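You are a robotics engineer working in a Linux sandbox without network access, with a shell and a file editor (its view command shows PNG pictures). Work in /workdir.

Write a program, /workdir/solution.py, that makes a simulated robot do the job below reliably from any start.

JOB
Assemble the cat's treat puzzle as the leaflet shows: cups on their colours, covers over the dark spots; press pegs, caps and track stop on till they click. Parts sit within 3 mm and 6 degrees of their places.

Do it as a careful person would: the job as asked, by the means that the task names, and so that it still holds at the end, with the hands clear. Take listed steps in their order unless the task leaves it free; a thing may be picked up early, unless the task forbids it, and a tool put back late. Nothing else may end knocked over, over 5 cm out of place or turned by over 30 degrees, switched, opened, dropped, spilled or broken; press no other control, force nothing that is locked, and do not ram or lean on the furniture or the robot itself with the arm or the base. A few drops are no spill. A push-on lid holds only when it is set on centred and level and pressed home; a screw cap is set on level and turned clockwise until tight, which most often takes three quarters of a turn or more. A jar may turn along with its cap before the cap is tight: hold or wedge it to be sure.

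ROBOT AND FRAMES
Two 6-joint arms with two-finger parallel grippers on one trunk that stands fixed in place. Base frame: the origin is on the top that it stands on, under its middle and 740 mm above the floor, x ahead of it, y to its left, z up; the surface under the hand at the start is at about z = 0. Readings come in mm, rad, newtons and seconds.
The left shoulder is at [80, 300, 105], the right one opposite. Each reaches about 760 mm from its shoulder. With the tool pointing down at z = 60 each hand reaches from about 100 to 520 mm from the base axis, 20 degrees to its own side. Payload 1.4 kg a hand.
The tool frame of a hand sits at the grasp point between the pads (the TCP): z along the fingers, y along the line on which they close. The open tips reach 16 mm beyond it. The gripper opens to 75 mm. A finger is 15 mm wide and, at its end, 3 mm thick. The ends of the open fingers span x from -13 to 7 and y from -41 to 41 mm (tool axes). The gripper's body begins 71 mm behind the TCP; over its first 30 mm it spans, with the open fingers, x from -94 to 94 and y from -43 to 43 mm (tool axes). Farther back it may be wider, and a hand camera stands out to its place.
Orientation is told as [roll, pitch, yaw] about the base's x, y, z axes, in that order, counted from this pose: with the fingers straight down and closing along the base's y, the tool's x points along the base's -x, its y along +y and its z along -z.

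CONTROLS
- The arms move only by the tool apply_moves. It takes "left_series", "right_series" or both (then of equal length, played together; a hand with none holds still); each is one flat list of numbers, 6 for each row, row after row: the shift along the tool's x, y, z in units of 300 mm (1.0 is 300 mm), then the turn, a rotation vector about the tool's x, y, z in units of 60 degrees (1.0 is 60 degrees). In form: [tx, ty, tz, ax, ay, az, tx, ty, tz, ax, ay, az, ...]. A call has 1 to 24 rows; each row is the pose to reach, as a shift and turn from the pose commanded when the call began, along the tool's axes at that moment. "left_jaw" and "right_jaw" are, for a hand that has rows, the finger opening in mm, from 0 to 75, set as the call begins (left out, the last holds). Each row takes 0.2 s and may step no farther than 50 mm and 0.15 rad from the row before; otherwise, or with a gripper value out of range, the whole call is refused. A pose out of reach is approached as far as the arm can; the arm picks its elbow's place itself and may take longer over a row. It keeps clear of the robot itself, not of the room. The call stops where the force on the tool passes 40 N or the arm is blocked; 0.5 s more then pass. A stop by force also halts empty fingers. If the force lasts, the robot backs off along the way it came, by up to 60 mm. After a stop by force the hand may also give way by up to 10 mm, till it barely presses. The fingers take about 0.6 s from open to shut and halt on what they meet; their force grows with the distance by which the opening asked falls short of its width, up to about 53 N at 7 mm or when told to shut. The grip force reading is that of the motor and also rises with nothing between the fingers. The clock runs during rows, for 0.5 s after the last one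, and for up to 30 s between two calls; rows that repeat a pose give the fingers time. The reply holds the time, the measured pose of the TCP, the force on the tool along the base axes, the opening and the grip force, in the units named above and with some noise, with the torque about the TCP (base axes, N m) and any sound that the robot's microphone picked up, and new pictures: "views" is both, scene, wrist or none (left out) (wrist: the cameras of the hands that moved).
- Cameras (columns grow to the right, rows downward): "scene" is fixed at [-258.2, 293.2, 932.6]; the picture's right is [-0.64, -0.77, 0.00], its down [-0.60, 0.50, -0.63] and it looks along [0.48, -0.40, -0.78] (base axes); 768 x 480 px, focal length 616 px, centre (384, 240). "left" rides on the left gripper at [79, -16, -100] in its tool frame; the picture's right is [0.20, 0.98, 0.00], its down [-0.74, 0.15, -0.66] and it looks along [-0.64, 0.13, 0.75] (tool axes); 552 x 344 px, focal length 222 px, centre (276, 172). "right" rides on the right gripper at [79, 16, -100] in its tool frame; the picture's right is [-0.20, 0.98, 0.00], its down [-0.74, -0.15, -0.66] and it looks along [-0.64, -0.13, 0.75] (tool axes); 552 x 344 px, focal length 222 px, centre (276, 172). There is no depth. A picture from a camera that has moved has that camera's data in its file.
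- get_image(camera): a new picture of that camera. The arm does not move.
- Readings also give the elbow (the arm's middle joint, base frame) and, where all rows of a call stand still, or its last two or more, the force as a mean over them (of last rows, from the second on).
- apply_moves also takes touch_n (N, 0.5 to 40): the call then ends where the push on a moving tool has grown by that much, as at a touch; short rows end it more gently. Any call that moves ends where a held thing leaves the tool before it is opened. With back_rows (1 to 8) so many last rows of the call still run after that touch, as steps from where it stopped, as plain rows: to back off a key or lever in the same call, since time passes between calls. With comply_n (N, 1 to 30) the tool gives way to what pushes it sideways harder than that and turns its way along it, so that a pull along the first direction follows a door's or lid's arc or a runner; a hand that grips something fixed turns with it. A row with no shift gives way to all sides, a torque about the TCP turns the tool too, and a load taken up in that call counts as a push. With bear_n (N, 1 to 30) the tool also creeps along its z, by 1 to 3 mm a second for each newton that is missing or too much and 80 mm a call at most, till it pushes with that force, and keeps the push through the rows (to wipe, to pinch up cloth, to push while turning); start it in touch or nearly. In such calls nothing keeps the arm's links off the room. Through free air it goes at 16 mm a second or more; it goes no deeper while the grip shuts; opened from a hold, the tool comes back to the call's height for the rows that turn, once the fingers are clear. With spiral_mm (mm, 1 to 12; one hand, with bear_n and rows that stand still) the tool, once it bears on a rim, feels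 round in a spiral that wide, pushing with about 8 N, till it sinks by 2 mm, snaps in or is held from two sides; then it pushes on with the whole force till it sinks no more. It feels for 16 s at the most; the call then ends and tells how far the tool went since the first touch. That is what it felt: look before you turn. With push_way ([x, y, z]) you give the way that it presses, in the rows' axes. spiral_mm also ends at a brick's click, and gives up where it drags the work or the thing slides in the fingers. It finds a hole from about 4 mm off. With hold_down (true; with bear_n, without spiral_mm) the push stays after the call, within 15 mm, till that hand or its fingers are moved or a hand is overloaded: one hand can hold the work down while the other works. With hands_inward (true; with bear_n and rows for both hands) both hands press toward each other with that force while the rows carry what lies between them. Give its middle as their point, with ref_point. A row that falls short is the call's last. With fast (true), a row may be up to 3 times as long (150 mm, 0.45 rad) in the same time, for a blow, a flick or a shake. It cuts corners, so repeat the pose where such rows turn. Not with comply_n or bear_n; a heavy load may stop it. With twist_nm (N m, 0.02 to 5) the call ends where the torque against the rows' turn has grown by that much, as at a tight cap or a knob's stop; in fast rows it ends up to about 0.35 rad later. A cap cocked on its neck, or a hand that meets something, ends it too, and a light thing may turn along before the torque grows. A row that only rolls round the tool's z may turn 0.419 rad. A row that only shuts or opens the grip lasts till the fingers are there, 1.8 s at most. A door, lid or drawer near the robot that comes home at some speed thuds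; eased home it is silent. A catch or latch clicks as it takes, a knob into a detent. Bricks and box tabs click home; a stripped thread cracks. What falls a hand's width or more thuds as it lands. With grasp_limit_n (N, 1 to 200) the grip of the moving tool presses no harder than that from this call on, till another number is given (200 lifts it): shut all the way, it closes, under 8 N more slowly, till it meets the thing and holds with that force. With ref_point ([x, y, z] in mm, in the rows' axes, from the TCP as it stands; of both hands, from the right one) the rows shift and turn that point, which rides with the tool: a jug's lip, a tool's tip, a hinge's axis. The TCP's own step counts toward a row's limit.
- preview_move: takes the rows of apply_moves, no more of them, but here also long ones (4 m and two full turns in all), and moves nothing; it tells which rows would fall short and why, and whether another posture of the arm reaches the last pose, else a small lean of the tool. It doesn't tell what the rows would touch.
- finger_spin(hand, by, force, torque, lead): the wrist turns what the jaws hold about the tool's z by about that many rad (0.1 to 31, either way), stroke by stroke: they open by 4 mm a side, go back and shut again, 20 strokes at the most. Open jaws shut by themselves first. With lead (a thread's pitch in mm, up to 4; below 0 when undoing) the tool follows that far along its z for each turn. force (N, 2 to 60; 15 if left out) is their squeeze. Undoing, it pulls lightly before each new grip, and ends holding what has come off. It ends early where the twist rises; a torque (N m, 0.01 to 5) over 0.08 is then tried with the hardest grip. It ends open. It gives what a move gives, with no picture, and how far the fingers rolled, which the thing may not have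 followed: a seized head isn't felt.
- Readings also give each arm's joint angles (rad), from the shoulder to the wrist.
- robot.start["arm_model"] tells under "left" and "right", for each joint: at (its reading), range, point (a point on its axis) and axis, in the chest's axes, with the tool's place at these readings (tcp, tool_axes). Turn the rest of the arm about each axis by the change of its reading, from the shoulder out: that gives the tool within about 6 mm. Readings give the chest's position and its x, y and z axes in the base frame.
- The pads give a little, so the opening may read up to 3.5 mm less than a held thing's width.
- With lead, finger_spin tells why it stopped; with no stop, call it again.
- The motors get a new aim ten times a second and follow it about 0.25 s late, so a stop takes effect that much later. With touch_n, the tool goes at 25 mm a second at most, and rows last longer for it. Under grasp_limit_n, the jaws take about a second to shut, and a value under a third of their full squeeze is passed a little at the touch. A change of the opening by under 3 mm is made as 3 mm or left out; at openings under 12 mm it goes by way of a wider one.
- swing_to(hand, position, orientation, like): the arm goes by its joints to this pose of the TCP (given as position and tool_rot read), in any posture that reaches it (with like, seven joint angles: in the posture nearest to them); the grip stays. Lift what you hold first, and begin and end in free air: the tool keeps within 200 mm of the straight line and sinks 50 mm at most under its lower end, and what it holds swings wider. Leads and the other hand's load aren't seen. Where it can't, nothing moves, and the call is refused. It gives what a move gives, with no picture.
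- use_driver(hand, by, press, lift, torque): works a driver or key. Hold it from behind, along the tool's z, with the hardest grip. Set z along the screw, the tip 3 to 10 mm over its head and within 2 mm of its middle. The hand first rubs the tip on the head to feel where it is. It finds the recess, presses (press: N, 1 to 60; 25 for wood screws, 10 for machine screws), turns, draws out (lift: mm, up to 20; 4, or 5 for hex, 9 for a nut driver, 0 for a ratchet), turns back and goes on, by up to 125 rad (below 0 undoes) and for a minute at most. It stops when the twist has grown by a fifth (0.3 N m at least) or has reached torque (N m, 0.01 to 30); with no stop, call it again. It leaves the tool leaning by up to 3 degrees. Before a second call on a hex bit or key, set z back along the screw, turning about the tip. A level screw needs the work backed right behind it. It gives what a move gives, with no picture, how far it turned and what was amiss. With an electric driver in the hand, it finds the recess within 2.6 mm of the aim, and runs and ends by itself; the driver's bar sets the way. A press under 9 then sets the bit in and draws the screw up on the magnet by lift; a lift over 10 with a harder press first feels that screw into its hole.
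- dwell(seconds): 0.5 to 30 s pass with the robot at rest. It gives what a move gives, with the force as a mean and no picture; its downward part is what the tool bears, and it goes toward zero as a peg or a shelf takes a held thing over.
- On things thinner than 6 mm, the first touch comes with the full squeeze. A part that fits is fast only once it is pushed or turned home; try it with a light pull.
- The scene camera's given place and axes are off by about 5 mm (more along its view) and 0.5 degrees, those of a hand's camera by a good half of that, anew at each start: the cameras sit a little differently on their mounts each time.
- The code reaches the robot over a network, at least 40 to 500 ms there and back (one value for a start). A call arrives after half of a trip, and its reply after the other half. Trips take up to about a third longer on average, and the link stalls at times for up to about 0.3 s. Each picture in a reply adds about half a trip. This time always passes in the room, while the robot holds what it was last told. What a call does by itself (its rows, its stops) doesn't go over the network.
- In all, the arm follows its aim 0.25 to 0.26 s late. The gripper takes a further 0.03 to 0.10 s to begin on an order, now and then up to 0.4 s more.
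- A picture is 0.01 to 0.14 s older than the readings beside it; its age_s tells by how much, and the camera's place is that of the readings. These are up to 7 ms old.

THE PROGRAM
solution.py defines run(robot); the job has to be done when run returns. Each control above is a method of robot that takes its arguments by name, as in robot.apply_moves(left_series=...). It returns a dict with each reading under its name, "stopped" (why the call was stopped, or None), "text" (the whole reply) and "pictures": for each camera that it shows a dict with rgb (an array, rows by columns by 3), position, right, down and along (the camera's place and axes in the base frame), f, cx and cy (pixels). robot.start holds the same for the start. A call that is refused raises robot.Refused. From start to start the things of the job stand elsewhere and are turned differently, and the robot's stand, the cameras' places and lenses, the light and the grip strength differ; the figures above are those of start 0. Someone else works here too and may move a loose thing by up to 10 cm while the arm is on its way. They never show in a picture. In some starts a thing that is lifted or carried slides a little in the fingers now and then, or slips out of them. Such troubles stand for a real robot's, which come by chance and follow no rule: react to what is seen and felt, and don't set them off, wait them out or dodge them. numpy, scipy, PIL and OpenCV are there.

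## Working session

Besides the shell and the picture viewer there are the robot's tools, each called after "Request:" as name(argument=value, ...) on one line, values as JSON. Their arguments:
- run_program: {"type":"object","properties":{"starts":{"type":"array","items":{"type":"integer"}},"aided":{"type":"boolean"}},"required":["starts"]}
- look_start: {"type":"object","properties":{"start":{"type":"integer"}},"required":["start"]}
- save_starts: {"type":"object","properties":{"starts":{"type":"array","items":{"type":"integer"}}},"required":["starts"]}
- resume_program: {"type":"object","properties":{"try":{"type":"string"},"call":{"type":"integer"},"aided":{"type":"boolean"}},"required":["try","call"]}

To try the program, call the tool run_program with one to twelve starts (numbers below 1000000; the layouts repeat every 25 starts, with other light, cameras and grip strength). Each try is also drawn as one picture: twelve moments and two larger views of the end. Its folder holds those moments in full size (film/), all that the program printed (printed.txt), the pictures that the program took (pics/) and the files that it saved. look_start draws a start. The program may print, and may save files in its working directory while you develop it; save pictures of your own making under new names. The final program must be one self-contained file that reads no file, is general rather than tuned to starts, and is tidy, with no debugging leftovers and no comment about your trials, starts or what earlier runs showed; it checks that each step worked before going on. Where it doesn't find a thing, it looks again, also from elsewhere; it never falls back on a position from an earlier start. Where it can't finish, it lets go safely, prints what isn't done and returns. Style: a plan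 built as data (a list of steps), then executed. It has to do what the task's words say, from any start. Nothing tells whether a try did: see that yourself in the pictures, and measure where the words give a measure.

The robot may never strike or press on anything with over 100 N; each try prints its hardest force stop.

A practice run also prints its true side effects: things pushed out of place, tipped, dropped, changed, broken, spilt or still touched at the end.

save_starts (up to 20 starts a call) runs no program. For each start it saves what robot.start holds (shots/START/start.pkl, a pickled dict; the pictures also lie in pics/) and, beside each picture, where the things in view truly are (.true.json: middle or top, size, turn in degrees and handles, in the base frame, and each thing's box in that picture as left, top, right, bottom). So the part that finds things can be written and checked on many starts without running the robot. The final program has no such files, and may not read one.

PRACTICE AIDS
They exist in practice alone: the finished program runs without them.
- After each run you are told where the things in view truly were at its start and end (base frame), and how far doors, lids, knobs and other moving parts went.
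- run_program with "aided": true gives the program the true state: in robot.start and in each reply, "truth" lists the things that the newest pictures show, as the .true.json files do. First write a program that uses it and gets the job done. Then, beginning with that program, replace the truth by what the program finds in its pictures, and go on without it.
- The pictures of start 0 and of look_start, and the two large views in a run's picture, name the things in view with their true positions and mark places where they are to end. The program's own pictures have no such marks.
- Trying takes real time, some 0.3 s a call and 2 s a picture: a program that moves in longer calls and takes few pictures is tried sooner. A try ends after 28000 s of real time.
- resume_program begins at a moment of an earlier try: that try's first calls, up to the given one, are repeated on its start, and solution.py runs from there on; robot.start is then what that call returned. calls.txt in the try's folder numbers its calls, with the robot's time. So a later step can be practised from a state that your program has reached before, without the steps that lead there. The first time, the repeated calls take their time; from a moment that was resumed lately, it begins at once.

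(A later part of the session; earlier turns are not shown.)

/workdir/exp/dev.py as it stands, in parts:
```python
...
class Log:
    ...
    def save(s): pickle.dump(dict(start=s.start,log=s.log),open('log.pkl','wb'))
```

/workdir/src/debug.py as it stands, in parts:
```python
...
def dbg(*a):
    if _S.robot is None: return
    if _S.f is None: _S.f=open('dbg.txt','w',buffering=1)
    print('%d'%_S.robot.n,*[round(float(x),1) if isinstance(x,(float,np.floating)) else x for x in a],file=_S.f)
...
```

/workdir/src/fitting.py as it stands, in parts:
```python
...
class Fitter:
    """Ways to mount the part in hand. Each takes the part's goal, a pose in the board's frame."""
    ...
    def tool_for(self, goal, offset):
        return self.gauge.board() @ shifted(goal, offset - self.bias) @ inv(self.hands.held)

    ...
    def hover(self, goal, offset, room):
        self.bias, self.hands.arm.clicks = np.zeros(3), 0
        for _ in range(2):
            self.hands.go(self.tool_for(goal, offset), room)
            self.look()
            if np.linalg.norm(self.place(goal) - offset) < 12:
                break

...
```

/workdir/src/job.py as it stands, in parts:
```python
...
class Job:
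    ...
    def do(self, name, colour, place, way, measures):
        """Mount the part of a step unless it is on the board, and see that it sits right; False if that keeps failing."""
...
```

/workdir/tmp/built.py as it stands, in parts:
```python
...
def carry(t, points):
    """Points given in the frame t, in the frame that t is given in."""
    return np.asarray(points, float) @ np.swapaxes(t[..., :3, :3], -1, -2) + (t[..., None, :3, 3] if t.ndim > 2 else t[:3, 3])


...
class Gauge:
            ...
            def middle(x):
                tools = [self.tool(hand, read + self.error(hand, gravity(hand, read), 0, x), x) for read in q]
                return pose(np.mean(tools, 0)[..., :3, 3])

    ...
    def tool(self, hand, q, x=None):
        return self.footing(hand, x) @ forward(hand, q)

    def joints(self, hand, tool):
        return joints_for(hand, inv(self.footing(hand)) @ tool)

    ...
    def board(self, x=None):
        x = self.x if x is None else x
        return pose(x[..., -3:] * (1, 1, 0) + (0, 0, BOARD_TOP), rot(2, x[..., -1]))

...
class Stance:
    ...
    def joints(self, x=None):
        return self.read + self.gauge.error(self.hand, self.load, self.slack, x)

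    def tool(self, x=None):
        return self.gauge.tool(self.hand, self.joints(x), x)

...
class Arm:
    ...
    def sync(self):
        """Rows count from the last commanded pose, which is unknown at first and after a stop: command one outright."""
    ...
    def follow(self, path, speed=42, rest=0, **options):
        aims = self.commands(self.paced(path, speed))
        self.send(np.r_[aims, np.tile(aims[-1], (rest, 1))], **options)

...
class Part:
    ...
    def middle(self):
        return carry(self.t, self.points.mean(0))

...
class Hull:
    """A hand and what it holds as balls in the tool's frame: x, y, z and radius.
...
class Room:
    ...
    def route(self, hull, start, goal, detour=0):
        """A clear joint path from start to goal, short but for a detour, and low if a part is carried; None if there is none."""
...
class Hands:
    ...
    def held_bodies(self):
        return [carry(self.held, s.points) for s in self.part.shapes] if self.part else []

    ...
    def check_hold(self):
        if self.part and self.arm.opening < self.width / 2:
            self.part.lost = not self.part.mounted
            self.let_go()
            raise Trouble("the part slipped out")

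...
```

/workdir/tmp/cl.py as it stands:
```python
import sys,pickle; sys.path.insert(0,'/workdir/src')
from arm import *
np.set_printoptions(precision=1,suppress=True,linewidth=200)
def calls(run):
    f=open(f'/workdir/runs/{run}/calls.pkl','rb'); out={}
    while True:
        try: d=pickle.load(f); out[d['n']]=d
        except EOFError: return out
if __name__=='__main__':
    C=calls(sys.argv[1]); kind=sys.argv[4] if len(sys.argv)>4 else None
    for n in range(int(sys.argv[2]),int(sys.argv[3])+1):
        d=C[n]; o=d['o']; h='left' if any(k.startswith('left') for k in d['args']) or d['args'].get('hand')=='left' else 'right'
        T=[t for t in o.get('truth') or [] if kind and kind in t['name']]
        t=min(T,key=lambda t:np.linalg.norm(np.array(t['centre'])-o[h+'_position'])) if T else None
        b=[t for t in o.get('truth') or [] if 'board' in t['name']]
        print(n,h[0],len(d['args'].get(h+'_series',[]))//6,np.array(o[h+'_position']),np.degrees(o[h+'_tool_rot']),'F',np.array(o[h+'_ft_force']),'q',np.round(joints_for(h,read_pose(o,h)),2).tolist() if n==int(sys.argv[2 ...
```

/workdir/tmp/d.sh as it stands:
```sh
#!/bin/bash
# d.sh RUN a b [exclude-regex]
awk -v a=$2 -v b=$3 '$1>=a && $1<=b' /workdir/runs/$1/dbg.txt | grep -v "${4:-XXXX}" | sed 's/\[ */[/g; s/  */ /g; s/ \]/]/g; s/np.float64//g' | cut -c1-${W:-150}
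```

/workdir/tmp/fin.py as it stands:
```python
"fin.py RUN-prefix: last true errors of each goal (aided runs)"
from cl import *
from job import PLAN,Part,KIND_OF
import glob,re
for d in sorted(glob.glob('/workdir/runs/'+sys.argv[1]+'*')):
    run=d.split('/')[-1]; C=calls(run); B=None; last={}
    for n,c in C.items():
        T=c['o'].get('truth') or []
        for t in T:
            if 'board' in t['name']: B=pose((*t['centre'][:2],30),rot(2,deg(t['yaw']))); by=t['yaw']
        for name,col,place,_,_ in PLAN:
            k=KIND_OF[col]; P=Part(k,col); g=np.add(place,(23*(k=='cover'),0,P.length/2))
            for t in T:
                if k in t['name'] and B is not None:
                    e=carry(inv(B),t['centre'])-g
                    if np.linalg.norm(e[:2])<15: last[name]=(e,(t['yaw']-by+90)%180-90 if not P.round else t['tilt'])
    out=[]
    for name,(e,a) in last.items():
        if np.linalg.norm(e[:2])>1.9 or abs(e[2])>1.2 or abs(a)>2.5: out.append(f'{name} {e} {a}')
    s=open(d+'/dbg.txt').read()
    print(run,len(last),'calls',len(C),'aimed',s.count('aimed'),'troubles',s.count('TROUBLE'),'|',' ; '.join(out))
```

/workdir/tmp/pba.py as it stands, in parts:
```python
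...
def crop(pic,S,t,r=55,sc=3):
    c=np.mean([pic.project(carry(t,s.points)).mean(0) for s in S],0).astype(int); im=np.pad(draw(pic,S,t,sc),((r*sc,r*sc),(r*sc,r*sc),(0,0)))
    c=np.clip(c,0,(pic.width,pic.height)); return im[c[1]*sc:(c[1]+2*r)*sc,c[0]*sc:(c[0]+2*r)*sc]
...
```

```bash
cd /workdir/tmp; python fin.py 028 | cut -c1-400; grep -n "TROUBLE\|SLID" ../runs/028*/dbg.txt | sed 's/\[ */[/g; s/  */ /g' | cut -c9-150; grep -h "!! [a-z]* *force\|force" ../runs/028*/dbg.txt | cut -c1-200 | head
```

```text
028_start34 15 calls 615 aimed 19 troubles 1 | 
028_start35 15 calls 682 aimed 23 troubles 1 | 
028_start36 18 calls 683 aimed 22 troubles 0 | 
028_start37 17 calls 648 aimed 19 troubles 0 | slider 2 [-0.9  2.   0. ] 0.0 ; yellow cup [-0.4  2.   0. ] 0
028_start38 17 calls 618 aimed 16 troubles 2 | peg 3 [ 0.3 -0.1  0.5] 3 ; yellow cup [2.1 1.5 0. ] 0
028_start50 15 calls 637 aimed 19 troubles 0 | 
028_start34/dbg.txt:468:524 TROUBLE the part is not where it was
028_start35/dbg.txt:161:147 held 74/111 [0.4 0.2 -0.9] [0.2 -0.1 2.5] SLID 111/111
028_start35/dbg.txt:265:277 held 17/34 [1. 0.1 2.3] [-0. 0. 0.3] SLID 33/35
028_start35/dbg.txt:585:663 held 57/131 [-0.6 -0. 5.4] [0. -0.3 -0. ] SLID 113/132
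028_start35/dbg.txt:587:663 TROUBLE the part has shifted in the fingers
028_start36/dbg.txt:250:263 held 28/33 [-0.2 0. 0.7] [0. 0.1 0.5] SLID 32/33
028_start36/dbg.txt:365:418 held 5/21 [-2.4 0. -0.5] [0. -0. 0.] SLID 18/18
028_start38/dbg.txt:257:242 TROUBLE the table is not where it should be
028_start38/dbg.txt:262:248 TROUBLE the table is not where it should be
028_start38/dbg.txt:303:303 held 22/31 [-1.8 -0. 1.9] [0. 0. -0.1] SLID 27/30
028_start38/dbg.txt:459:485 held 27/32 [-0.8 0.1 1.7] [-0. -0. 0.4] SLID 30/31
028_start50/dbg.txt:280:285 held 18/35 [-1.5 -0.1 -1. ] [0. 0. -0.2] SLID 33/33
028_start50/dbg.txt:443:480 held 16/33 [1.3 -0.1 1.5] [0. 0. -0.3] SLID 36/36
028_start50/dbg.txt:473:511 held 5/29 [3.9 -0.2 -0.5] [0.1 19.1 -0.6] SLID 32/33
506    !! stopped in row 2 (right hand): the force on the tool passed its limit at 40 N (the readings are from after the stop); the commanded pose is now the measured one right joints allow a turn abo
431    !! stopped in row 2 (left hand): the force on the tool passed its limit at 40 N (the readings are from after the stop); the commanded pose is now the measured one left joints allow a turn about
576    !! stopped in row 2 (left hand): the force on the tool passed its limit at 40 N (the readings are from after the stop); the commanded pose is now the measured one left joints allow a turn about
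392    !! stopped in row 2 (right hand): the force on the tool passed its limit at 40 N (the readings are from after the stop); the commanded pose is now the measured one right joints allow a turn abo
```

```bash
cd /workdir/tmp; W=170 ./d.sh 028_start38 232 275 "^[0-9]* \(board\)" | head -40; W=170 ./d.sh 028_start50 500 530 "^[0-9]* \(board\)" | head -30; W=170 ./d.sh 028_start35 655 682 "^[0-9]* \(board\|===\)" | head -20
```

```text
232 held 24/24 [0. 0. -0.1] [-0. -0. 0.] 
232 in [0.2 -0. 2.8] true [1. -0.1 4.] t1
233 press 12 [-0.4 -0.5 -1.8] [0.1, -1.3, 9.1] 0 true [-0. -0.1 1.] t1
234 !! left joints allow a turn about the tool's z of: [1.571, -2.618] / heard: snap
234 press 19 [-0.4 -2.3 -4.2] [0.8, -1.3, 19.8] 1 true [-0. -0.1 0.] t1
237 DONE 44/44 c0.98 [-0.4 -0.1 0.] true [-0. -0.1 0.] t0
237 ===== peg 1 clock 574 cpu 89
237 take right cost 48.3 lean 0 roll 0 open 31 [131. -219.6 8.4] 1
240 part ['52/52', '52/52', '28/50', '28/50'] [-1. 0.1 -0.] axis -155 ('true', array([-2.8, 1.6, 0.7]), -155.0, 94)
241 !! right hand out of reach, approached as far as the arm can: row 4 (row 4: the arm would meet the robot's body; short by 6.0 mm and 0.0 rad) / right joints allow a t
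242 !! right hand out of reach, approached as far as the arm can: row 1 (row 1: the arm would meet the robot's body; short by 9.0 mm and 0.017 rad) / right joints allow a
242 table at 10.8
242 TROUBLE the table is not where it should be
244 take right cost 56.4 lean 0 roll 0 open 31 [129.9 -219.4 8.3] 1
246 part ['51/51', '51/51', '31/50', '20/51', '51/51'] [0.1 0.4 -0.] axis -155 ('true', array([-2.7, 2.2, 0.7]), -155.0, 94)
248 !! right hand out of reach, approached as far as the arm can: row 2 (row 2: the arm would meet the robot's body; short by 7.0 mm and 0.017 rad) / right joints allow a
248 table at 9.3
248 TROUBLE the table is not where it should be
250 take right cost 70.1 lean 20 roll 7 open 51 [128. -378.3 8.3] 1
252 part ['51/51', '51/51', '33/51', '33/51'] [-1.2 -0.1 0.] axis 76 ('true', array([-11.1, -164.1, 0.6]), -155.0, 94)
254 table at 0.9
256 grasp [0.7 -0.5 -0.5] opening 37.8 23.2
257 held 33/41 [-0.2 -0. -0.1] [-0. -0. 0.2] 
258 held 38/41 [-0.1 -0. -0.1] [-0. -0. 0.3] 
260 down at 1.2
262 take right cost 19.3 lean 37 roll 0 open 31 [120.7 -485.2 8.4] 1
263 part ['48/50', '48/50', '33/44', '30/43'] [0.1 3.5 -0.] axis 24 ('true', array([-34.4, 100.2, 0.7]), -158.0, 94)
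266 table at 0.4
269 grasp [-0.4 -0.3 -0.9] opening 16.0 21.2
270 held 34/34 [0.5 0.1 0.7] [-0. -0. 0.3] 
271 held 33/34 [-0. 0.1 0.1] [-0. -0. 0.2] 
273 down at 1.6
275 take right cost 0.0 lean 0 roll 0 open 31 [120.1 -485. 23.2] 0
500 press 19 [0.9 -0.6 2.1] [-0.7, 1.6, 14.3] 0 true [36. 63. 0.5] t1
501 !! right joints allow a turn about the tool's z of: [0.698, -3.665] / heard: snap / stops so far: 1, the hardest at 40 N
501 press 25 [1.3 -1. -2.1] [1.5, 1.8, 19.5] 1 true [36. 63. 0.5] t1
504 DONE 42/43 c0.99 [-0.2 0.4 -0.] true [36. 63. 0.5] t1
504 ===== peg 7 clock 1148 cpu 128
504 take right cost 60.9 lean 20 roll -7 open 35 [504.2 -671. 8.4] 1
506 part ['48/52', '50/52', '36/51', '35/51'] [0.3 1.3 0.] axis -129 ('true', array([1.3, -2. , 0.8]), -130.0, 94)
508 table at 0.3
510 grasp [-1.1 2. -0.5] opening 17.5 26.1
511 held 5/29 [3.9 -0.2 -0.5] [0.1 19.1 -0.6] SLID 32/33
512 held 32/34 [0.1 -0.1 0.] [0. 0. -0.5] 
514 down at 3.2
516 take right cost 21.3 lean 37 roll 0 open 31 [417.7 -541.4 8.4] 1
518 part ['52/52', '52/52', '34/52', '35/52'] [-6.5 3.8 -0.1] axis -130 ('true', array([-0.3, -1.2, 0.6]), 144.0, 95)
521 table at -0.7
523 grasp [0. 0.8 -1.6] opening 15.8 21.0
524 held 34/34 [0. -0.1 -0.] [0. 0. -0.3] 
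525 held 34/34 [0. -0. 0.] [0. 0. -0.] 
527 down at 0.2
529 take right cost 2.0 lean 0 roll 0 open 31 [422. -541.9 23.2] 0
530 part ['42/43', '42/43'] [-1.3 -1.7 0.] axis 0 ('true', array([-0.3, -1.6, -0.5]), -145.0, 0)
655 held 105/129 [0.1 -0.1 -0.1] [-0. 0.3 -0.] 
655 in [-0. -0.6 0.4] true [0. 0. 1.] t2
658 DONE 141/144 c0.57 [-0.8 0.1 -0.] true [-1. 0. 0.] t0
658 take right cost 0.0 lean 0 roll 0 open 58 [168.8 -69.3 21.9] 0
659 part ['147/147', '146/147'] [-1.1 0.2 -0.] axis -5 ('true', array([-0.3, 2.9, -0.1]), 15.0, 0)
661 grasp [0.9 -1.1 0.1] opening 42.3 28.9
662 held 119/131 [-1.3 -0. -0.4] [-0.1 -0.3 -0.] 
663 held 57/131 [-0.6 -0. 5.4] [0. -0.3 -0.] SLID 113/132
663 TROUBLE the part has shifted in the fingers
665 held 125/132 [0. 0. 0.1] [-0. -0.2 -0.] 
666 held 125/133 [0. -0. 0.1] [0. -0.3 0.] 
670 aimed [-0.2 -0.2] [-0.4 0.3 17.3] tilt 0.3 bias [0. 0. 0.]
671 sink [0.3 -1.1 8.] true [0. 0. 8.] t2
672 sink [0.3 -0.8 0.7] true [0. 0. 0.] t1
673 held 113/128 [0.1 -0. 0.1] [0. 0. -0.] 
673 in [0.3 -1.2 1.] true [0. 0. 0.] t1
676 DONE 137/141 c0.71 [0.1 -1. 0.5] true [0. -1. 0.] t0
677 DONE 97/136 c0.96 [0.3 0.1 -0.] true [0.6 0. 0.] t0 y0
678 DONE 90/123 c0.96 [0.4 -1.1 0.] true [-0. 0. 0.] t0 y-1
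679 DONE 112/141 c0.95 [-0.6 -0.2 -0.1] true [-0.6 0. 0.] t0 y-1
```

View /workdir/runs/028_start38/film.png

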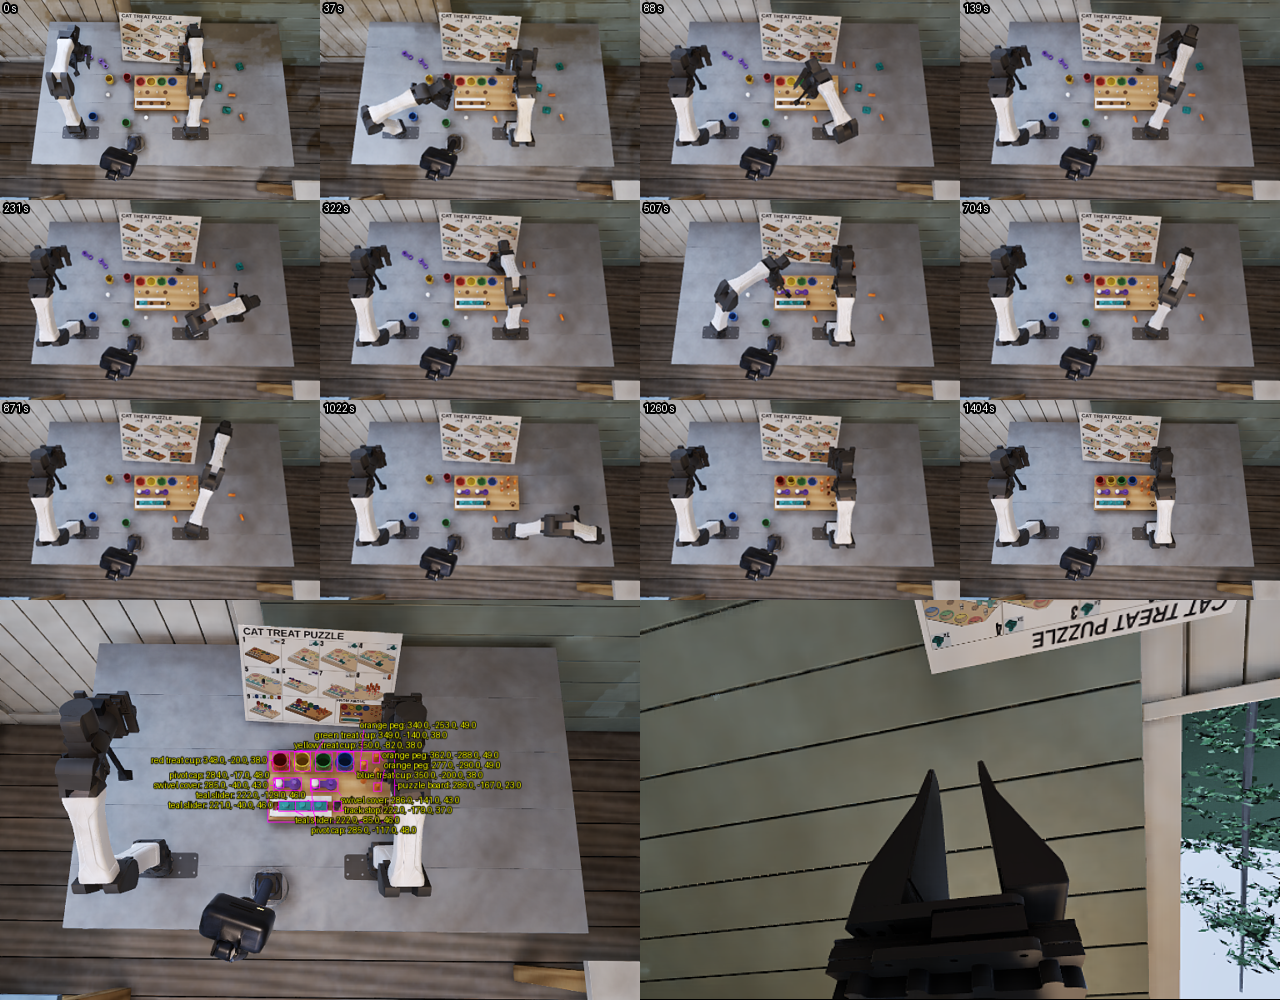

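```bash
cd /workdir/tmp; ls ../runs/028_start38/film ../start0/pics; python -c "
from PIL import Image
a=Image.open('../runs/028_start38/film.png').crop((250,735,410,835)).resize((960,600),Image.LANCZOS)
b=Image.open('../start0/pics/000_scene.png'); print(b.size)
c=Image.new('RGB',(960,600+b.size[1])); c.paste(a,(0,0)); c.paste(b,(0,600)); c.save('a.png')"
```

```text
../runs/028_start38/film:
00_0s.png
01_37s.png
02_88s.png
03_139s.png
04_231s.png
05_322s.png
06_507s.png
07_704s.png
08_871s.png
09_1022s.png
10_1260s.png
11_1404s.png

../start0/pics:
000_left.json
000_left.png
000_right.json
000_right.png
000_scene.json
000_scene.png
(768, 480)
```

View /workdir/tmp/a.png

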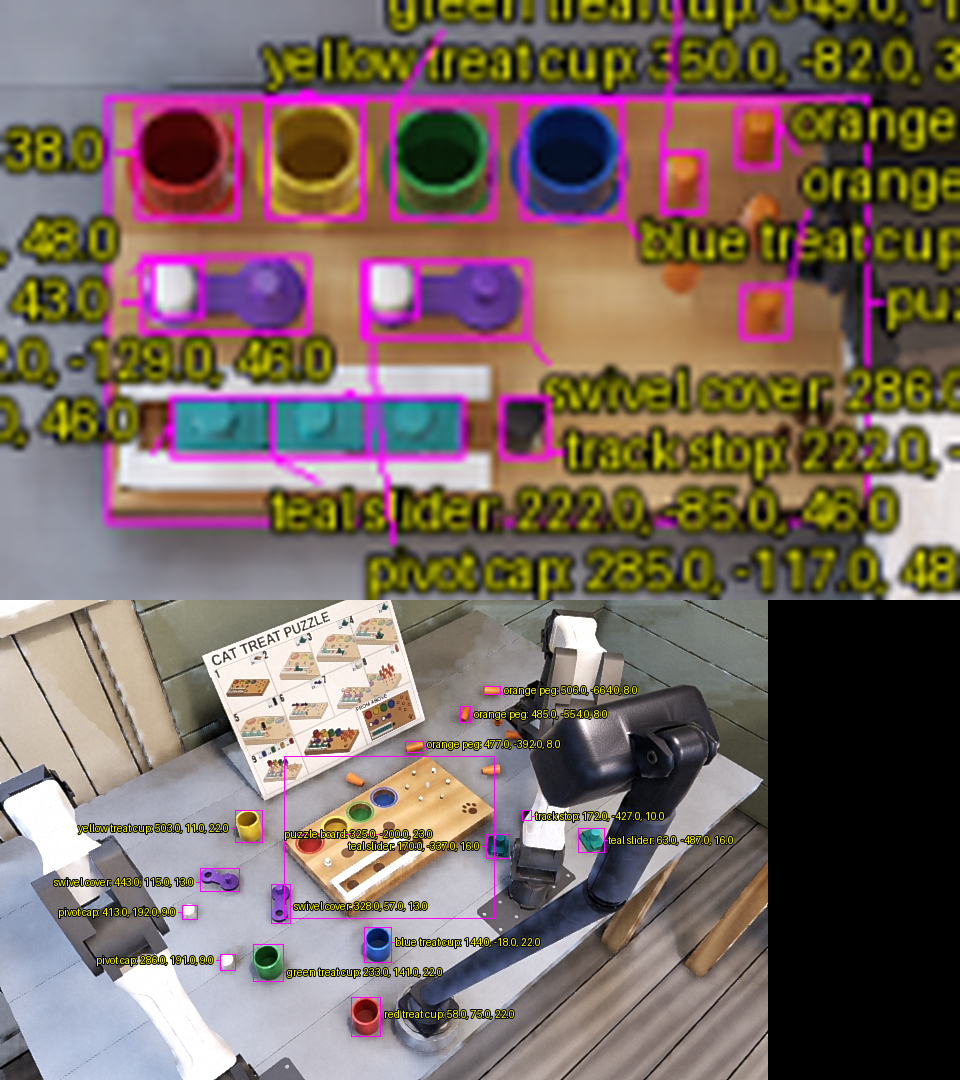

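```bash
cd /workdir/tmp; for f in $(grep -l "slipped" ../runs/02[2-8]*/dbg.txt); do r=$(echo $f | cut -d/ -f3); for n in $(grep "slipped" $f | cut -d' ' -f1); do echo "--- $r $n"; W=125 ./d.sh $r $((n-6)) $((n+16)) "^[0-9]* \(board\|search.*\[\]\|table\|end\)" | head -9; done; done
```

```text
--- 022_start15 320
317 grasp [0.7 -0.2 -0.9] opening 15.7 25.1
318 held 34/34 [1. -0. 0.7] [0. -0. -0.1] 
320 !! stopped in row 1 (left hand): the held thing left the tool; the commanded pose is now the measured one left joints all
320 TROUBLE the part slipped out
322 search orange [(array([484., 465., 8.]), (0.0))]
324 search orange [(array([459., 482., 23.]), (0.67)), (array([484., 465., 8.]), (0.0))]
326 search orange [(array([459., 482., 23.]), (1.05)), (array([484., 465., 8.]), (0.0))]
326 take left cost 2.3 lean 0 [459.1 481.8 23.2] 0
327 part ['41/42'] [0.4 -0. -0.1] axis 4 ('true', array([0.5, 0.7, -0.6]), 139.0, 0)
--- 023_start17 103
101 grasp [0.2 0.1 0.3] opening 19.3 25.9
102 held 31/31 [-0.9 -0. -0.3] [-0. 0.1 0.] 
103 !! stopped in row 7 (right hand): the held thing left the tool; the commanded pose is now the measured one right joints a
103 TROUBLE the part slipped out
105 search black [(array([315., -391., 10.]), (0.02))]
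108 search black [(array([315., -391., 10.]), (0.02))]
110 search black [(array([311., -394., 10.]), (0.33))]
112 search black [(array([311., -394., 10.]), (0.33))]
112 search black [(array([311., -394., 10.]), (0.33))]
--- 025_start14 425
423 grasp [-0. -0.3 0.8] opening 16.4 26.7
424 held 31/31 [-0.7 0.1 -0.1] [-0. 0. 0.2] 
425 !! stopped in row 21 (right hand): the held thing left the tool; the commanded pose is now the measured one right joints 
425 TROUBLE the part slipped out
431 search orange [(array([159., -132., 8.]), (1.0))]
431 take right cost 21.8 lean 37 roll 0 open 31 [158.8 -131.6 8.4] 1
433 part ['49/49', '33/49'] [-0.8 1. -0.] axis -57 ('true', array([1.4, 1.5, 0.7]), -153.0, 94)
438 grasp [-0.4 0.3 0.1] opening 16.1 21.1
439 held 31/31 [-0.6 0. -0.3] [0. 0. -0.] 
--- 025_start17 483
477 part ['52/53', '42/53'] [-0.5 -2. -0.1] axis -138 ('true', array([-1.9, -1.2, 0.6]), 174.0, 94)
481 grasp [0.2 0.5 0.9] opening 16.1 21.2
482 held 36/36 [0.3 -0.1 0.3] [0. 0. -0.2] 
483 !! stopped in row 10 (right hand): the held thing left the tool; the commanded pose is now the measured one right joints 
483 TROUBLE the part slipped out
484 !! right joints allow a turn about the tool's z of: [0.349, -0.873] / heard: thud
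491 search orange [(array([415., -372., 53.]), (0.06))]
492 search orange [(array([415., -372., 53.]), (0.06)), (array([304., -358., 38.]), (0.0))]
492 search orange [(array([415., -372., 53.]), (0.06)), (array([304., -358., 38.]), (0.0))]
--- 026_start14 149
144 DONE 57/60 c0.80 [0.1 1. -0.] true [0. 1. 0.] t0 y0
144 ===== cover 2 clock 379 cpu 71
144 take left cost 6.8 lean 15 roll 0 open 28 [548.7 507.5 10.2] 0
145 part ['93/99'] [-3.7 -0.2 0.3] axis -175 ('true', array([3. , 1.9, 0.3]), -174.0, 0)
147 grasp [1.1 -0.7 -0.7] opening 12.7 53.5
148 held 106/109 [-1.4 0.1 -0.7] [-0. -0.1 -0.3] 
149 !! stopped in row 5 (left hand): the held thing left the tool; the commanded pose is now the measured one left joints all
149 TROUBLE the part slipped out
151 search purple [(array([551., 470., 10.]), (1.0))]
--- 027_start32 617
615 grasp [0.1 -1.2 0.] opening 16.2 21.7
616 held 35/35 [-0.3 -0. 0.] [0. 0. -0.1] 
617 !! stopped in row 9 (right hand): the held thing left the tool; the commanded pose is now the measured one right joints a
617 TROUBLE the part slipped out
619 search orange [(array([249., -219., 8.]), (0.0))]
622 search orange [(array([392., -400., 8.]), (0.88)), (array([249., -219., 8.]), (0.0)), (array([301., -227., 8.]), (0.0))]
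622 take right cost 21.3 lean 37 roll 0 open 31 [392.4 -399.7 8.3] 1
624 part ['42/52', '32/52', '52/52'] [-1.3 0.4 -0.] axis 72 ('true', array([-2. , 1.1, 0.7]), -17.0, 94)
629 grasp [0.4 -0. -0.5] opening 16.2 26.1
```

```bash
cd /workdir/src; cat survey.py room.py
```

```text
from handle import *

# ---------------------------------------------------------------- looking round
LANDMARKS = np.array([(*place, 0) for place in [*WELLS.values(), *POSTS, STOP_HOLE, PINS[0], (-170, TRACK), (-83, TRACK), (145, -70)]])


class Survey:
    """Views of the table from the hands' cameras, and how often each patch of it has been seen."""

    def __init__(self, hands):
        self.hands, self.world, self.gauge = hands, hands.world, hands.gauge
        self.views = []
        self.random = np.random.default_rng(0)

    def lay_out(self):
        """The patches of the table where a loose part may lie."""
        cells = block(np.arange(0, 700, 30.0), self.gauge.x[-2] + np.arange(-630, 631, 30.0), (10,))
        self.cells = cells[Room(self.world).height(cells, 0) < 45]
        self.seen = np.zeros(len(self.cells))

    def in_sight(self, hand, cameras, points):
        """From 0 to 1 for each camera pose and point: how well the point shows there."""
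        lens = Picture(self.world.robot.start["pictures"][hand])
        mask = self.world.gripper_mask(lens, hand, 75)
        seen_at = carry(inv(cameras), points)
        pixels, far = lens.project(seen_at), np.linalg.norm(seen_at, axis=-1)
        steep = (cameras[:, None, 2, 3] - points[:, 2]) / far
        return lens.inside(pixels, 14) * (lens.at(mask, pixels) == 0) * (seen_at[..., 2] > 0) * ramp(far, 560, 380) * ramp(steep, 0.35, 0.65)

    def stands(self, hand, room):
        """Postures from which a hand's camera looks down on the table."""
        q = self.random.uniform((-2.0, -0.7, 0.7, -0.4, -0.7, -1.95), (2.0, 1.2, 2.6, 1.43, 0.7, 1.95), (16000, 6))
        tools, mount = self.gauge.tool(hand, q), self.gauge.mount(hand)
        q = q[(tools[:, 2, 3] > 95) & (tools[:, 2, 3] < 280) & (tools[:, 2, :3] @ mount[:3, 2] < -0.55) & (tools[:, 2, 2] < -0.6)]
        below, nearby, gap = room.clearance(Hull(hand, 75), q)
        q = q[(below > 15) & (nearby > 5) & (gap > 35)]
        return q, self.gauge.tool(hand, q) @ mount

    def view(self, q, room, reach=0):
        hands = self.hands
        hands.travel(q, room, jaw=75)
        picture = hands.look()
        fit = self.world.sight_board(picture, reach)
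        self.views.append(picture)
        self.seen += self.in_sight(hands.arm.hand, picture.stance.camera()[None], self.cells)[0]
        return picture, fit

    def calibrate(self, hand, room):
        """Look at the board from postures that differ as much as they can."""
        self.hands.use(hand, room)
        q, cameras = self.stands(hand, room)
        shows = self.in_sight(hand, cameras, carry(self.gauge.board(), LANDMARKS)).mean(1)
        covers = self.in_sight(hand, cameras, self.cells)
        novelty, good = np.full(len(q), 1.0), 0
        for _ in range(12):
            worth = ramp(shows / shows.max(), 0.15, 0.75) * novelty * (1 + covers @ 0.3 ** self.seen / 150) if good > 1 else shows * np.minimum(novelty, 0.6)
            k = worth.argmax()
            novelty = np.minimum(novelty if good else 9, np.linalg.norm((q - q[k]) * (1, 1.5, 1, 1, 1, 0.5), axis=1))
            picture, fit = self.view(q[k], room, np.inf if good < 1 else 0 if fit.trusted else 15)
            dbg(hand, "cal", fit.agree, fit.seen)  #D
            good += fit.trusted
            if good <= 2:
                self.world.sight_fingers(self.hands.arm, picture)
            if good == 6:
                return
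        raise Trouble("the board was not seen well enough")

    def sweep(self, hand, room, wanted, least):
        """Take the view that shows most of the wanted patches, if it shows enough of them."""
        q, cameras = self.stands(hand, room)
        worth = self.in_sight(hand, cameras, self.cells) @ wanted
        if worth.max() < least:
            return None
        self.hands.use(hand, room)
        return self.view(q[worth.argmax()], room)[0]

    def find_board(self):
        """A first fix from the scene camera; the leaflet may stand anywhere behind the board."""
        scene = Picture(self.world.robot.start["pictures"]["scene"])
        yaw = match_board(scene, scene.place, deg(np.arange(0, 360, 8)))[3]
        self.gauge.set_board(*match_board(scene, scene.place, yaw + deg(np.arange(-6, 7, 2)))[1:])
        self.lay_out()
        self.world.leaflet = [pose((505, self.gauge.x[-2] + side, 0)) for side in (-130, 130)]

    def find_board_again(self):
        """Get the arm out of the way, and see in the scene camera whether the board has been moved."""
        self.hands.travel(PARKED, Room(self.world, floor=70), look=False)
        scene = Picture(self.world.robot.get_image(camera="scene")["pictures"]["scene"])
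        place = match_board(scene, scene.place, self.gauge.x[-1] + deg(np.arange(-45, 46, 3)))[1:]
        dbg("board again", place)  #D
        if np.linalg.norm((place - self.gauge.x[-3:]) * (1, 1, 180)) > 25:
            self.gauge.set_board(*place)

    def find_leaflet(self, room):
        sheet = carry(pose((545, self.gauge.x[-2], 0), rot(1, deg(28))), block((0,), (-180, -60, 60, 180), (30, 110, 190)))

        def shows(picture):
            seen_at = carry(inv(picture.stance.camera()), sheet)
            pixels = picture.project(seen_at)
            return (picture.inside(pixels) & (picture.at(picture.hidden, pixels) == 0) & (seen_at[:, 2] > 50)).sum()

        q, cameras = self.stands(self.hands.arm.hand, room)
        seen_at = carry(inv(cameras), sheet)
        self.view(q[(self.views[-1].inside(self.views[-1].project(seen_at), 10) & (seen_at[..., 1] < 0)).sum(1).argmax()], room)
        self.hands.travel(PARKED, room, look=False)
        scene = Picture(self.world.robot.get_image(camera="scene")["pictures"]["scene"])
        views = [(p, p.stance.camera()) for p in sorted(self.views, key=shows)[-3:]] + [(scene, scene.place)]
        leaflet, match = match_leaflet(views, self.gauge.x[-2])
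        dbg("leaflet", leaflet[:2, 3], match)  #D
        if match > 0.35:
            self.world.leaflet = [leaflet]

    def take_stock(self, counts):
        """Calibrate both arms on the board, look over the whole table and list the parts, `counts` of each colour."""
        self.find_board()
        room = Room(self.world, floor=55)
        hands = sorted(HANDS, key=lambda hand: -abs(ARM_BASE[hand][1] - self.gauge.x[-2]))
        self.hands.use(hands[1], room)
        for hand in hands:
            self.calibrate(hand, room)
            for _ in range(5):
                if self.sweep(hand, room, ramp(self.seen, 1.4, 0.3), 14) is None:
                    break
        self.find_leaflet(room)
        sightings = [part for picture in self.views for part in spot(self.world, picture, counts)]
        for colour, count in counts.items():
            self.world.parts += [p for p in tally(sightings, colour, self.world.parts)[:count] if p.worth > 0.3 or p.kind == "cup"]
        dbg_stock(self)  #D
        self.views.clear()

    def search(self, colour, near, refuted):
        """Look for a part that is not where it should be: round that place first, then everywhere."""
        world, room = self.world, Room(self.world, floor=55)
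        self.lay_out()
        pictures, sightings = [self.hands.look()], []
        others = [p for p in world.loose() if not p.lost]
        for radius, enough in ((220, 0.8), (220, 1.8), (2000, 0.8), (2000, 1.8)):
            for hand in sorted(HANDS, key=lambda hand: hand != self.hands.arm.hand):
                for _ in range(6):
                    sightings += [p for picture in pictures for p in spot(world, picture, [colour], fallen=True)]
                    found = [p for p in tally(sightings, colour, others) if all(np.linalg.norm(p.middle() - place) > 12 for place in refuted)]
                    dbg("search", colour, [(p.middle().round(), round(p.worth, 2)) for p in found[:3]])  #D
                    if found and found[0].worth > (0.7 if enough < 1 else 0.35):
                        return found[0]
                    wanted = (self.seen < enough) * (np.linalg.norm((self.cells - near)[:, :2], axis=1) < radius)
                    picture = self.sweep(hand, room, wanted, 5)
                    pictures = [picture] if picture else []
                    self.views.clear()
                    if not pictures:
                        break
        return None
from spot import *
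from scipy.ndimage import minimum_filter1d, uniform_filter1d

# ---------------------------------------------------------------- keeping clear of things
RISE = 40.0  # from how high the hand comes down on its work
SPREAD = np.array([2.0, 8.0, 22.0, 42.0, 60.0])  # how far the height map is widened for each size of ball


def above(tools, by):
    """Tool poses drawn back upward, square to the line on which the fingers close."""
    across = tools[..., :3, 1]
    return shifted(tools, by * unit((0, 0, 1) - across * across[..., 2:]))


def strides(turns):
    """The lengths of joint moves, in steps small enough to check a way by."""
    return (np.abs(turns) * (1, 1, 1, 0.6, 0.5, 0.3)).max(-1) / 0.025


def from_segment(points, a, b):
    along = b - a
    share = np.clip(((points - a) * along).sum(-1) / ((along * along).sum(-1) + 1e-9), 0, 1)
    return np.linalg.norm(points - a - share[..., None] * along, axis=-1)


class Hull:
    """A hand and what it holds as balls in the tool's frame: x, y, z and radius.

    The `fine` ones fit closely and have a size class too; by the `coarse` ones the robot keeps clear of itself."""

    def __init__(self, hand, opening, held=()):
        side, half = -1 if hand == "left" else 1, opening / 2
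        corners = [p[k] for p in held for k in np.unique((p @ np.r_[np.eye(3), block(*[(-1, 1)] * 3), -np.eye(3)].T).argmax(0))]
        fine = [(*corner, 0, 1) for corner in corners]
        for z, near, far, outer in [(16, 4.5, -4.5, 2.7), (10, 5.4, -9.7, 3.7), (4, 5.6, -14.7, 4.8), (-8, 4.7, -25.8, 7.2),
                                    (-19, 4.8, -37, 11.4), (-31, 4.9, -50, 16), (-46, 4.5, -70, 23), (-61, 3.9, -92, 26)]:
            for x in np.linspace(near, far, 2 + int((near - far) / 17)):
                fine += [(x, y * (half + outer), z, 0 if z > 0 else 2 - 0.14 * (z + 8), 0 if z > 0 else 1) for y in (-1, 1)]
        fine += [(x, y, -82, 23, 2) for x in (-78, -44, -12) for y in (-36, 0, 36)]
        fine += [(84, 19 * side, -111, 21, 2), (40, 10 * side, -112, 12, 2), (-44, 0, -128, 34, 3), (-44, 0, -166, 38, 3)]
        rods = [((-6, -40, -76), (-6, 40, -76), 11), ((-43, 0, -90), (-47, 0, -170), 36), ((2, 0, -106), (93, 21 * side, -108), 16)]
        for a, b, radius in [((4, 2, 7), (-39, 10, -21), 9), ((1, 7, -27), (-38, 10, -41), 15), ((2, 19, -58), (-87, 21, -64), 14)]:
            rods += [(*(np.add((a, b), (0, half, 0)) * (1, y, 1)), radius) for y in (-1, 1)]
        coarse = [(*point, radius) for a, b, radius in rods for point in np.linspace(a, b, 5)] + [(*corner, 0) for corner in corners]
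        self.hand, self.fine, self.coarse, self.laden = hand, np.array(fine), np.array(coarse), len(held) > 0

    def own_gap(self, q):
        """The gap to the arm's own foot, shoulder and upper arm at the joint angles q (n, 6)."""
        turret = pose((*ARM_BASE[self.hand], 0), rot(2, q[:, 0]))
        upper = turret @ pose((20, 0, 105), rot(1, q[:, 1]))
        tool, gaps = forward(self.hand, q), []
        for frame, a, b, radius in [(pose((*ARM_BASE[self.hand], 0)), (1, -70, 43), (1, 70, 43), 34),
                                    (turret, (-12, 0, 81), (3, 0, 104), 53), (upper, (-10, 0, 0), (-50, 0, 260), 48)]:
            points = carry(inv(frame) @ tool, self.coarse[:, :3])
            gaps.append((from_segment(points, np.array(a), np.array(b)) - self.coarse[:, 3]).min(1) - radius)
        return np.min(gaps, 0)


class Room:
    """A height map of the table with all that stands on it, but for the parts left out. With more caution, narrow gaps cost more."""

    CELL, LOW, SIZE = 2.0, np.array([-300.0, -1100.0]), (560, 1100)

    def __init__(self, world, without=(), floor=0, caution=1):
        self.gauge, self.caution = world.gauge, caution
        board = world.gauge.board()
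        bodies = [carry(board, s.points) for s in BOARD] + world.leaflet_bodies()
        bodies += [lathe([(55, 0), (55, 20)]), lathe([(40, 0), (40, 100)])] + [lathe([(25, 0), (25, 44)], place[:2]) for place in world.blocked]
        for hand, (x, y) in ARM_BASE.items():
            bodies += [carry(self.gauge.footing(hand), block((x - 37, x + 37), (y - half, y + half), (0, top))) for half, top in ((101, 14), (45, 56))]
        for part in world.parts:
            if part not in without and not part.lost:
                bodies += [carry(board @ part.t if part.mounted else part.t, s.points) for s in part.shapes]
        heights = np.full(self.SIZE, 255, np.uint8)
        self.paint(heights, block((-260, 745), (min(board[1, 3] - 740, -420), max(board[1, 3] + 740, 420)), (floor,)))
        for points in sorted(bodies, key=lambda p: p[:, 2].max()):
            if points[:, 2].max() > floor:
                self.paint(heights, points)
        discs = [cv2.getStructuringElement(cv2.MORPH_ELLIPSE, (int(2 * r / self.CELL) + 1,) * 2) for r in SPREAD]
        self.maps = np.array([cv2.dilate(heights, disc) for disc in discs]).astype(np.int16)
        self.maps[self.maps == 255] = 2000

    def paint(self, heights, points):
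        corners = cv2.convexHull(np.round((points[:, :2] - self.LOW)[:, ::-1] / self.CELL).astype(np.int32))
        cv2.fillConvexPoly(heights, corners, int(np.clip(np.round(points[:, 2].max()), 0, 255)))

    def height(self, points, size):
        cells = np.clip(np.round((points[..., :2] - self.LOW) / self.CELL).astype(int), 0, np.array(self.SIZE) - 1)
        return self.maps[size, cells[..., 0], cells[..., 1]]

    def clearance(self, hull, q):
        """For postures q (n, 6): the height above things straight below, the same for things nearby, and the gap to the robot."""
        hand, balls = hull.hand, hull.fine
        shoulder, elbow, knuckle, tool = self.gauge.frames(hand, q)
        base = carry(self.gauge.footing(hand), (*ARM_BASE[hand], 105))
        wrist = tool[:, :3, 3] - tool[:, :3, :3] @ TCP_FROM_WRIST
        inward = np.cross(np.cross((0, 0, 1), unit(shoulder - base)), unit(wrist - knuckle))
        links = np.stack([wrist - 58 * inward, knuckle, 0.7 * knuckle + 0.3 * elbow, 0.35 * knuckle + 0.65 * elbow, elbow], 1)
        points = np.concatenate([carry(tool, balls[:, :3]), links], 1).astype(np.float32)
        radii, sizes = np.r_[balls[:, 3], [40] * 5], np.r_[balls[:, 4], [3] * 5].astype(int)
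        bottoms = points[..., 2] - radii
        near = self.height(points, sizes + 1)
        *joints, other = self.gauge.frames(HANDS[1 - HANDS.index(hand)], PARKED)
        joints.append(other[:3, 3])
        rods = [(np.array([28.0, 0, 0]), np.array([-112.0, 0, 400]), 28)] + [(a, b, 75) for a, b in zip(joints, joints[1:])]
        gap = np.full(len(q), 60.0)
        for a, b, radius in rods:
            close = from_segment(points[:, -7:], a, b).min(1) < radius + 260
            gap[close] = np.minimum(gap[close], (from_segment(points[close], a, b) - radii).min(1) - radius)
        close = from_segment(tool[:, :3, 3], shoulder, elbow) < 270
        load = gravity(hand, q[close])
        commanded = q[close] - self.gauge.error(hand, load, 0) + droop_under(load)
        gap[close] = np.min([gap[close], hull.own_gap(commanded), hull.own_gap(q[close]) + 7], 0)
        return (bottoms - self.height(points, sizes)).min(1), np.where((near > 3) | (sizes > 0), bottoms - near, 99).min(1), gap

    def posture_costs(self, hull, tools):
        """The cost of working at each tool pose and coming down onto it from above; infinite where that can't be done."""
        low, high = self.gauge.joints(hull.hand, tools), self.gauge.joints(hull.hand, above(tools, RISE))
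        margin = np.minimum(self.gauge.margin(hull.hand, low), self.gauge.margin(hull.hand, high))
        costs = np.full(len(tools), np.inf)
        can = np.flatnonzero((margin > 0.035) & (np.abs(high - low).max(-1, initial=0, where=margin[:, None] > 0) < 0.7))
        below, nearby, gap = self.clearance(hull, low[can])
        can, nearby, gap = [values[(below > -0.5) & (gap > 2.5)] for values in (can, nearby, gap)]
        for q, doubtful in ((high, 45), ((low + high) / 2, 12)):
            close = gap < doubtful
            gap[close] = np.minimum(gap[close], self.clearance(hull, q[can[close]])[2])
        cost = 3 * ramp(margin[can], 0.18, 0.035) + 3 * ramp(nearby, 6, -10) + self.caution * (7 * ramp(gap, 24, 5) + 6 * ramp(gap, 7, 2.5))
        costs[can] = np.where(gap > 2.5, cost, np.inf)
        return costs

    def way_cost(self, hull, path):
        """The cost of a joint path, infinite if it is not clear, and how much lower (mm) each of its postures could be."""
        below, nearby, gap = self.clearance(hull, path)
        lowest = (self.gauge.tool(hull.hand, path)[:, 2] @ np.c_[hull.fine[:, :3], np.ones(len(hull.fine))].T - hull.fine[:, 3]).min(1)
        costs = 8 * ramp(nearby, 16, -5) + 12 * ramp(below, 16, 0) + 4 * ramp(gap, 25, 5) + 2 * ramp(lowest, 62, 45) + 5 * hull.laden * ramp(lowest, 65, 200)
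        steps = strides(np.diff(path, axis=0))
        clear = below.min() > min(1, below[0] - 1) and gap.min() > min(4, gap[0] - 1, max(gap[-1] - 1, 0)) and steps.max() < 3
        return (1 + costs[1:]) @ (steps + 0.1) if clear else np.inf, np.minimum(np.minimum(below, nearby) - 17, lowest - 60)

    def route(self, hull, start, goal, detour=0):
        """A clear joint path from start to goal, short but for a detour, and low if a part is carried; None if there is none."""
        hand = hull.hand

        def raised(q, by):
            up = joints_for(hand, shifted(forward(hand, q), np.multiply.outer(by, (0, 0, 1))))
            return np.where(np.isfinite(up).all(-1, keepdims=True), self.gauge.in_range(hand, up, 0.04), q - np.multiply.outer(by, np.eye(6)[1] / 600))

        ways = [[raised(start, a), raised(goal, b)] for a, b in ((0, 0), (25, 25), (50, 10), (10, 50), (55, 55), (90, 90), (140, 140), (200, 200))]
        for lean, elbow in ((0.1, 1.4), (-0.2, 1.3), (0.5, 0.9)):
            high = [np.array([q[0], lean, elbow, 1.3, 0, q[5]]) for q in (start, goal)]
            ways += [[raised(start, by), *vias, raised(goal, by)] for by in (10, 70) for vias in (high, [np.mean(high, 0)])]
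        best = (np.inf, None)
        for way in ways[3 * detour % len(ways):]:
            stops = [start, *way, goal]
            path = np.concatenate([[start]] + [np.linspace(a, b, 2 + int(strides(b - a)))[1:] for a, b in zip(stops, stops[1:])])
            if strides(np.diff(path, axis=0)).sum() < best[0]:
                cost, spare = self.way_cost(hull, path)
                options = [best, (cost, path)]
                if hull.laden and not detour:
                    ends = 7.0 * np.minimum(np.arange(len(path)), np.arange(len(path))[::-1])
                    spare = uniform_filter1d(minimum_filter1d(np.maximum(spare, -90), 7), 7)
                    low = np.r_[[start], raised(path, -np.clip(spare, -ends, ends))[1:-1], [goal]]
                    options.append((self.way_cost(hull, low)[0], low))
                best = min(options, key=lambda option: option[0])
        return best[1]
```

```bash
cd /workdir; cat > drop_stub.py <<'EOF'
import sys; sys.path.insert(0,'/workdir/src')
import debug, job, os
from job import *
from debug import dbg
start=int(os.getcwd().split('start')[-1]); rng=np.random.default_rng(start)
todo={f'slider {rng.integers(1,4)}','track stop',f'cover {rng.integers(1,3)}',f'cap {rng.integers(1,3)}',f'peg {rng.integers(1,4)}',f'peg {rng.integers(5,8)}',['red','yellow','green','blue'][rng.integers(4)]+' cup'}
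job.ATTEMPTS=6
cur=[None]; hover=Fitter.hover; do=Job.do
def hover2(self,goal,offset,room):
    H=self.hands; arm=H.arm
    if cur[0] in todo:
        todo.discard(cur[0])
        if not arm.synced: arm.sync()
        path=room.route(Hull(arm.hand,arm.opening,H.held_bodies()),arm.q,self.gauge.joints(arm.hand,self.tool_for(goal,offset)))
        if path is not None:
            at=carry(inv(self.gauge.board()),carry(self.gauge.tool(arm.hand,path)@H.held,H.part.points.mean(0)))
            k=rng.choice(np.flatnonzero((np.abs(at[:,:2])<(185,105)).all(1)))
            arm.follow(path[:k+1]); arm.follow(path[k:k+2],jaw=H.width+25,rest=2); arm.follow(path[k:k+1],jaw=0,rest=3)
            dbg('INJECT',cur[0],at[k]); H.check_hold()
    return hover(self,goal,offset,room)
def do2(self,name,*a):
    cur[0]=name
    if name in failed: return True
    if not do(self,name,*a):
        failed.add(name); dbg('FAILED',name); self.world.parts=[p for p in self.world.parts if not p.lost and (p.mounted or p.failures<5)]
        self.refuted+= [p.middle() for p in self.world.parts if p.lost]
    return True
failed=set()
Fitter.hover=hover2; Job.do=do2
import builtins
job.print=lambda *a: None
def run(robot):
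    job.run(robot); print('failed',failed)
EOF
cp drop_stub.py solution.py
```

```text
(no output)
```

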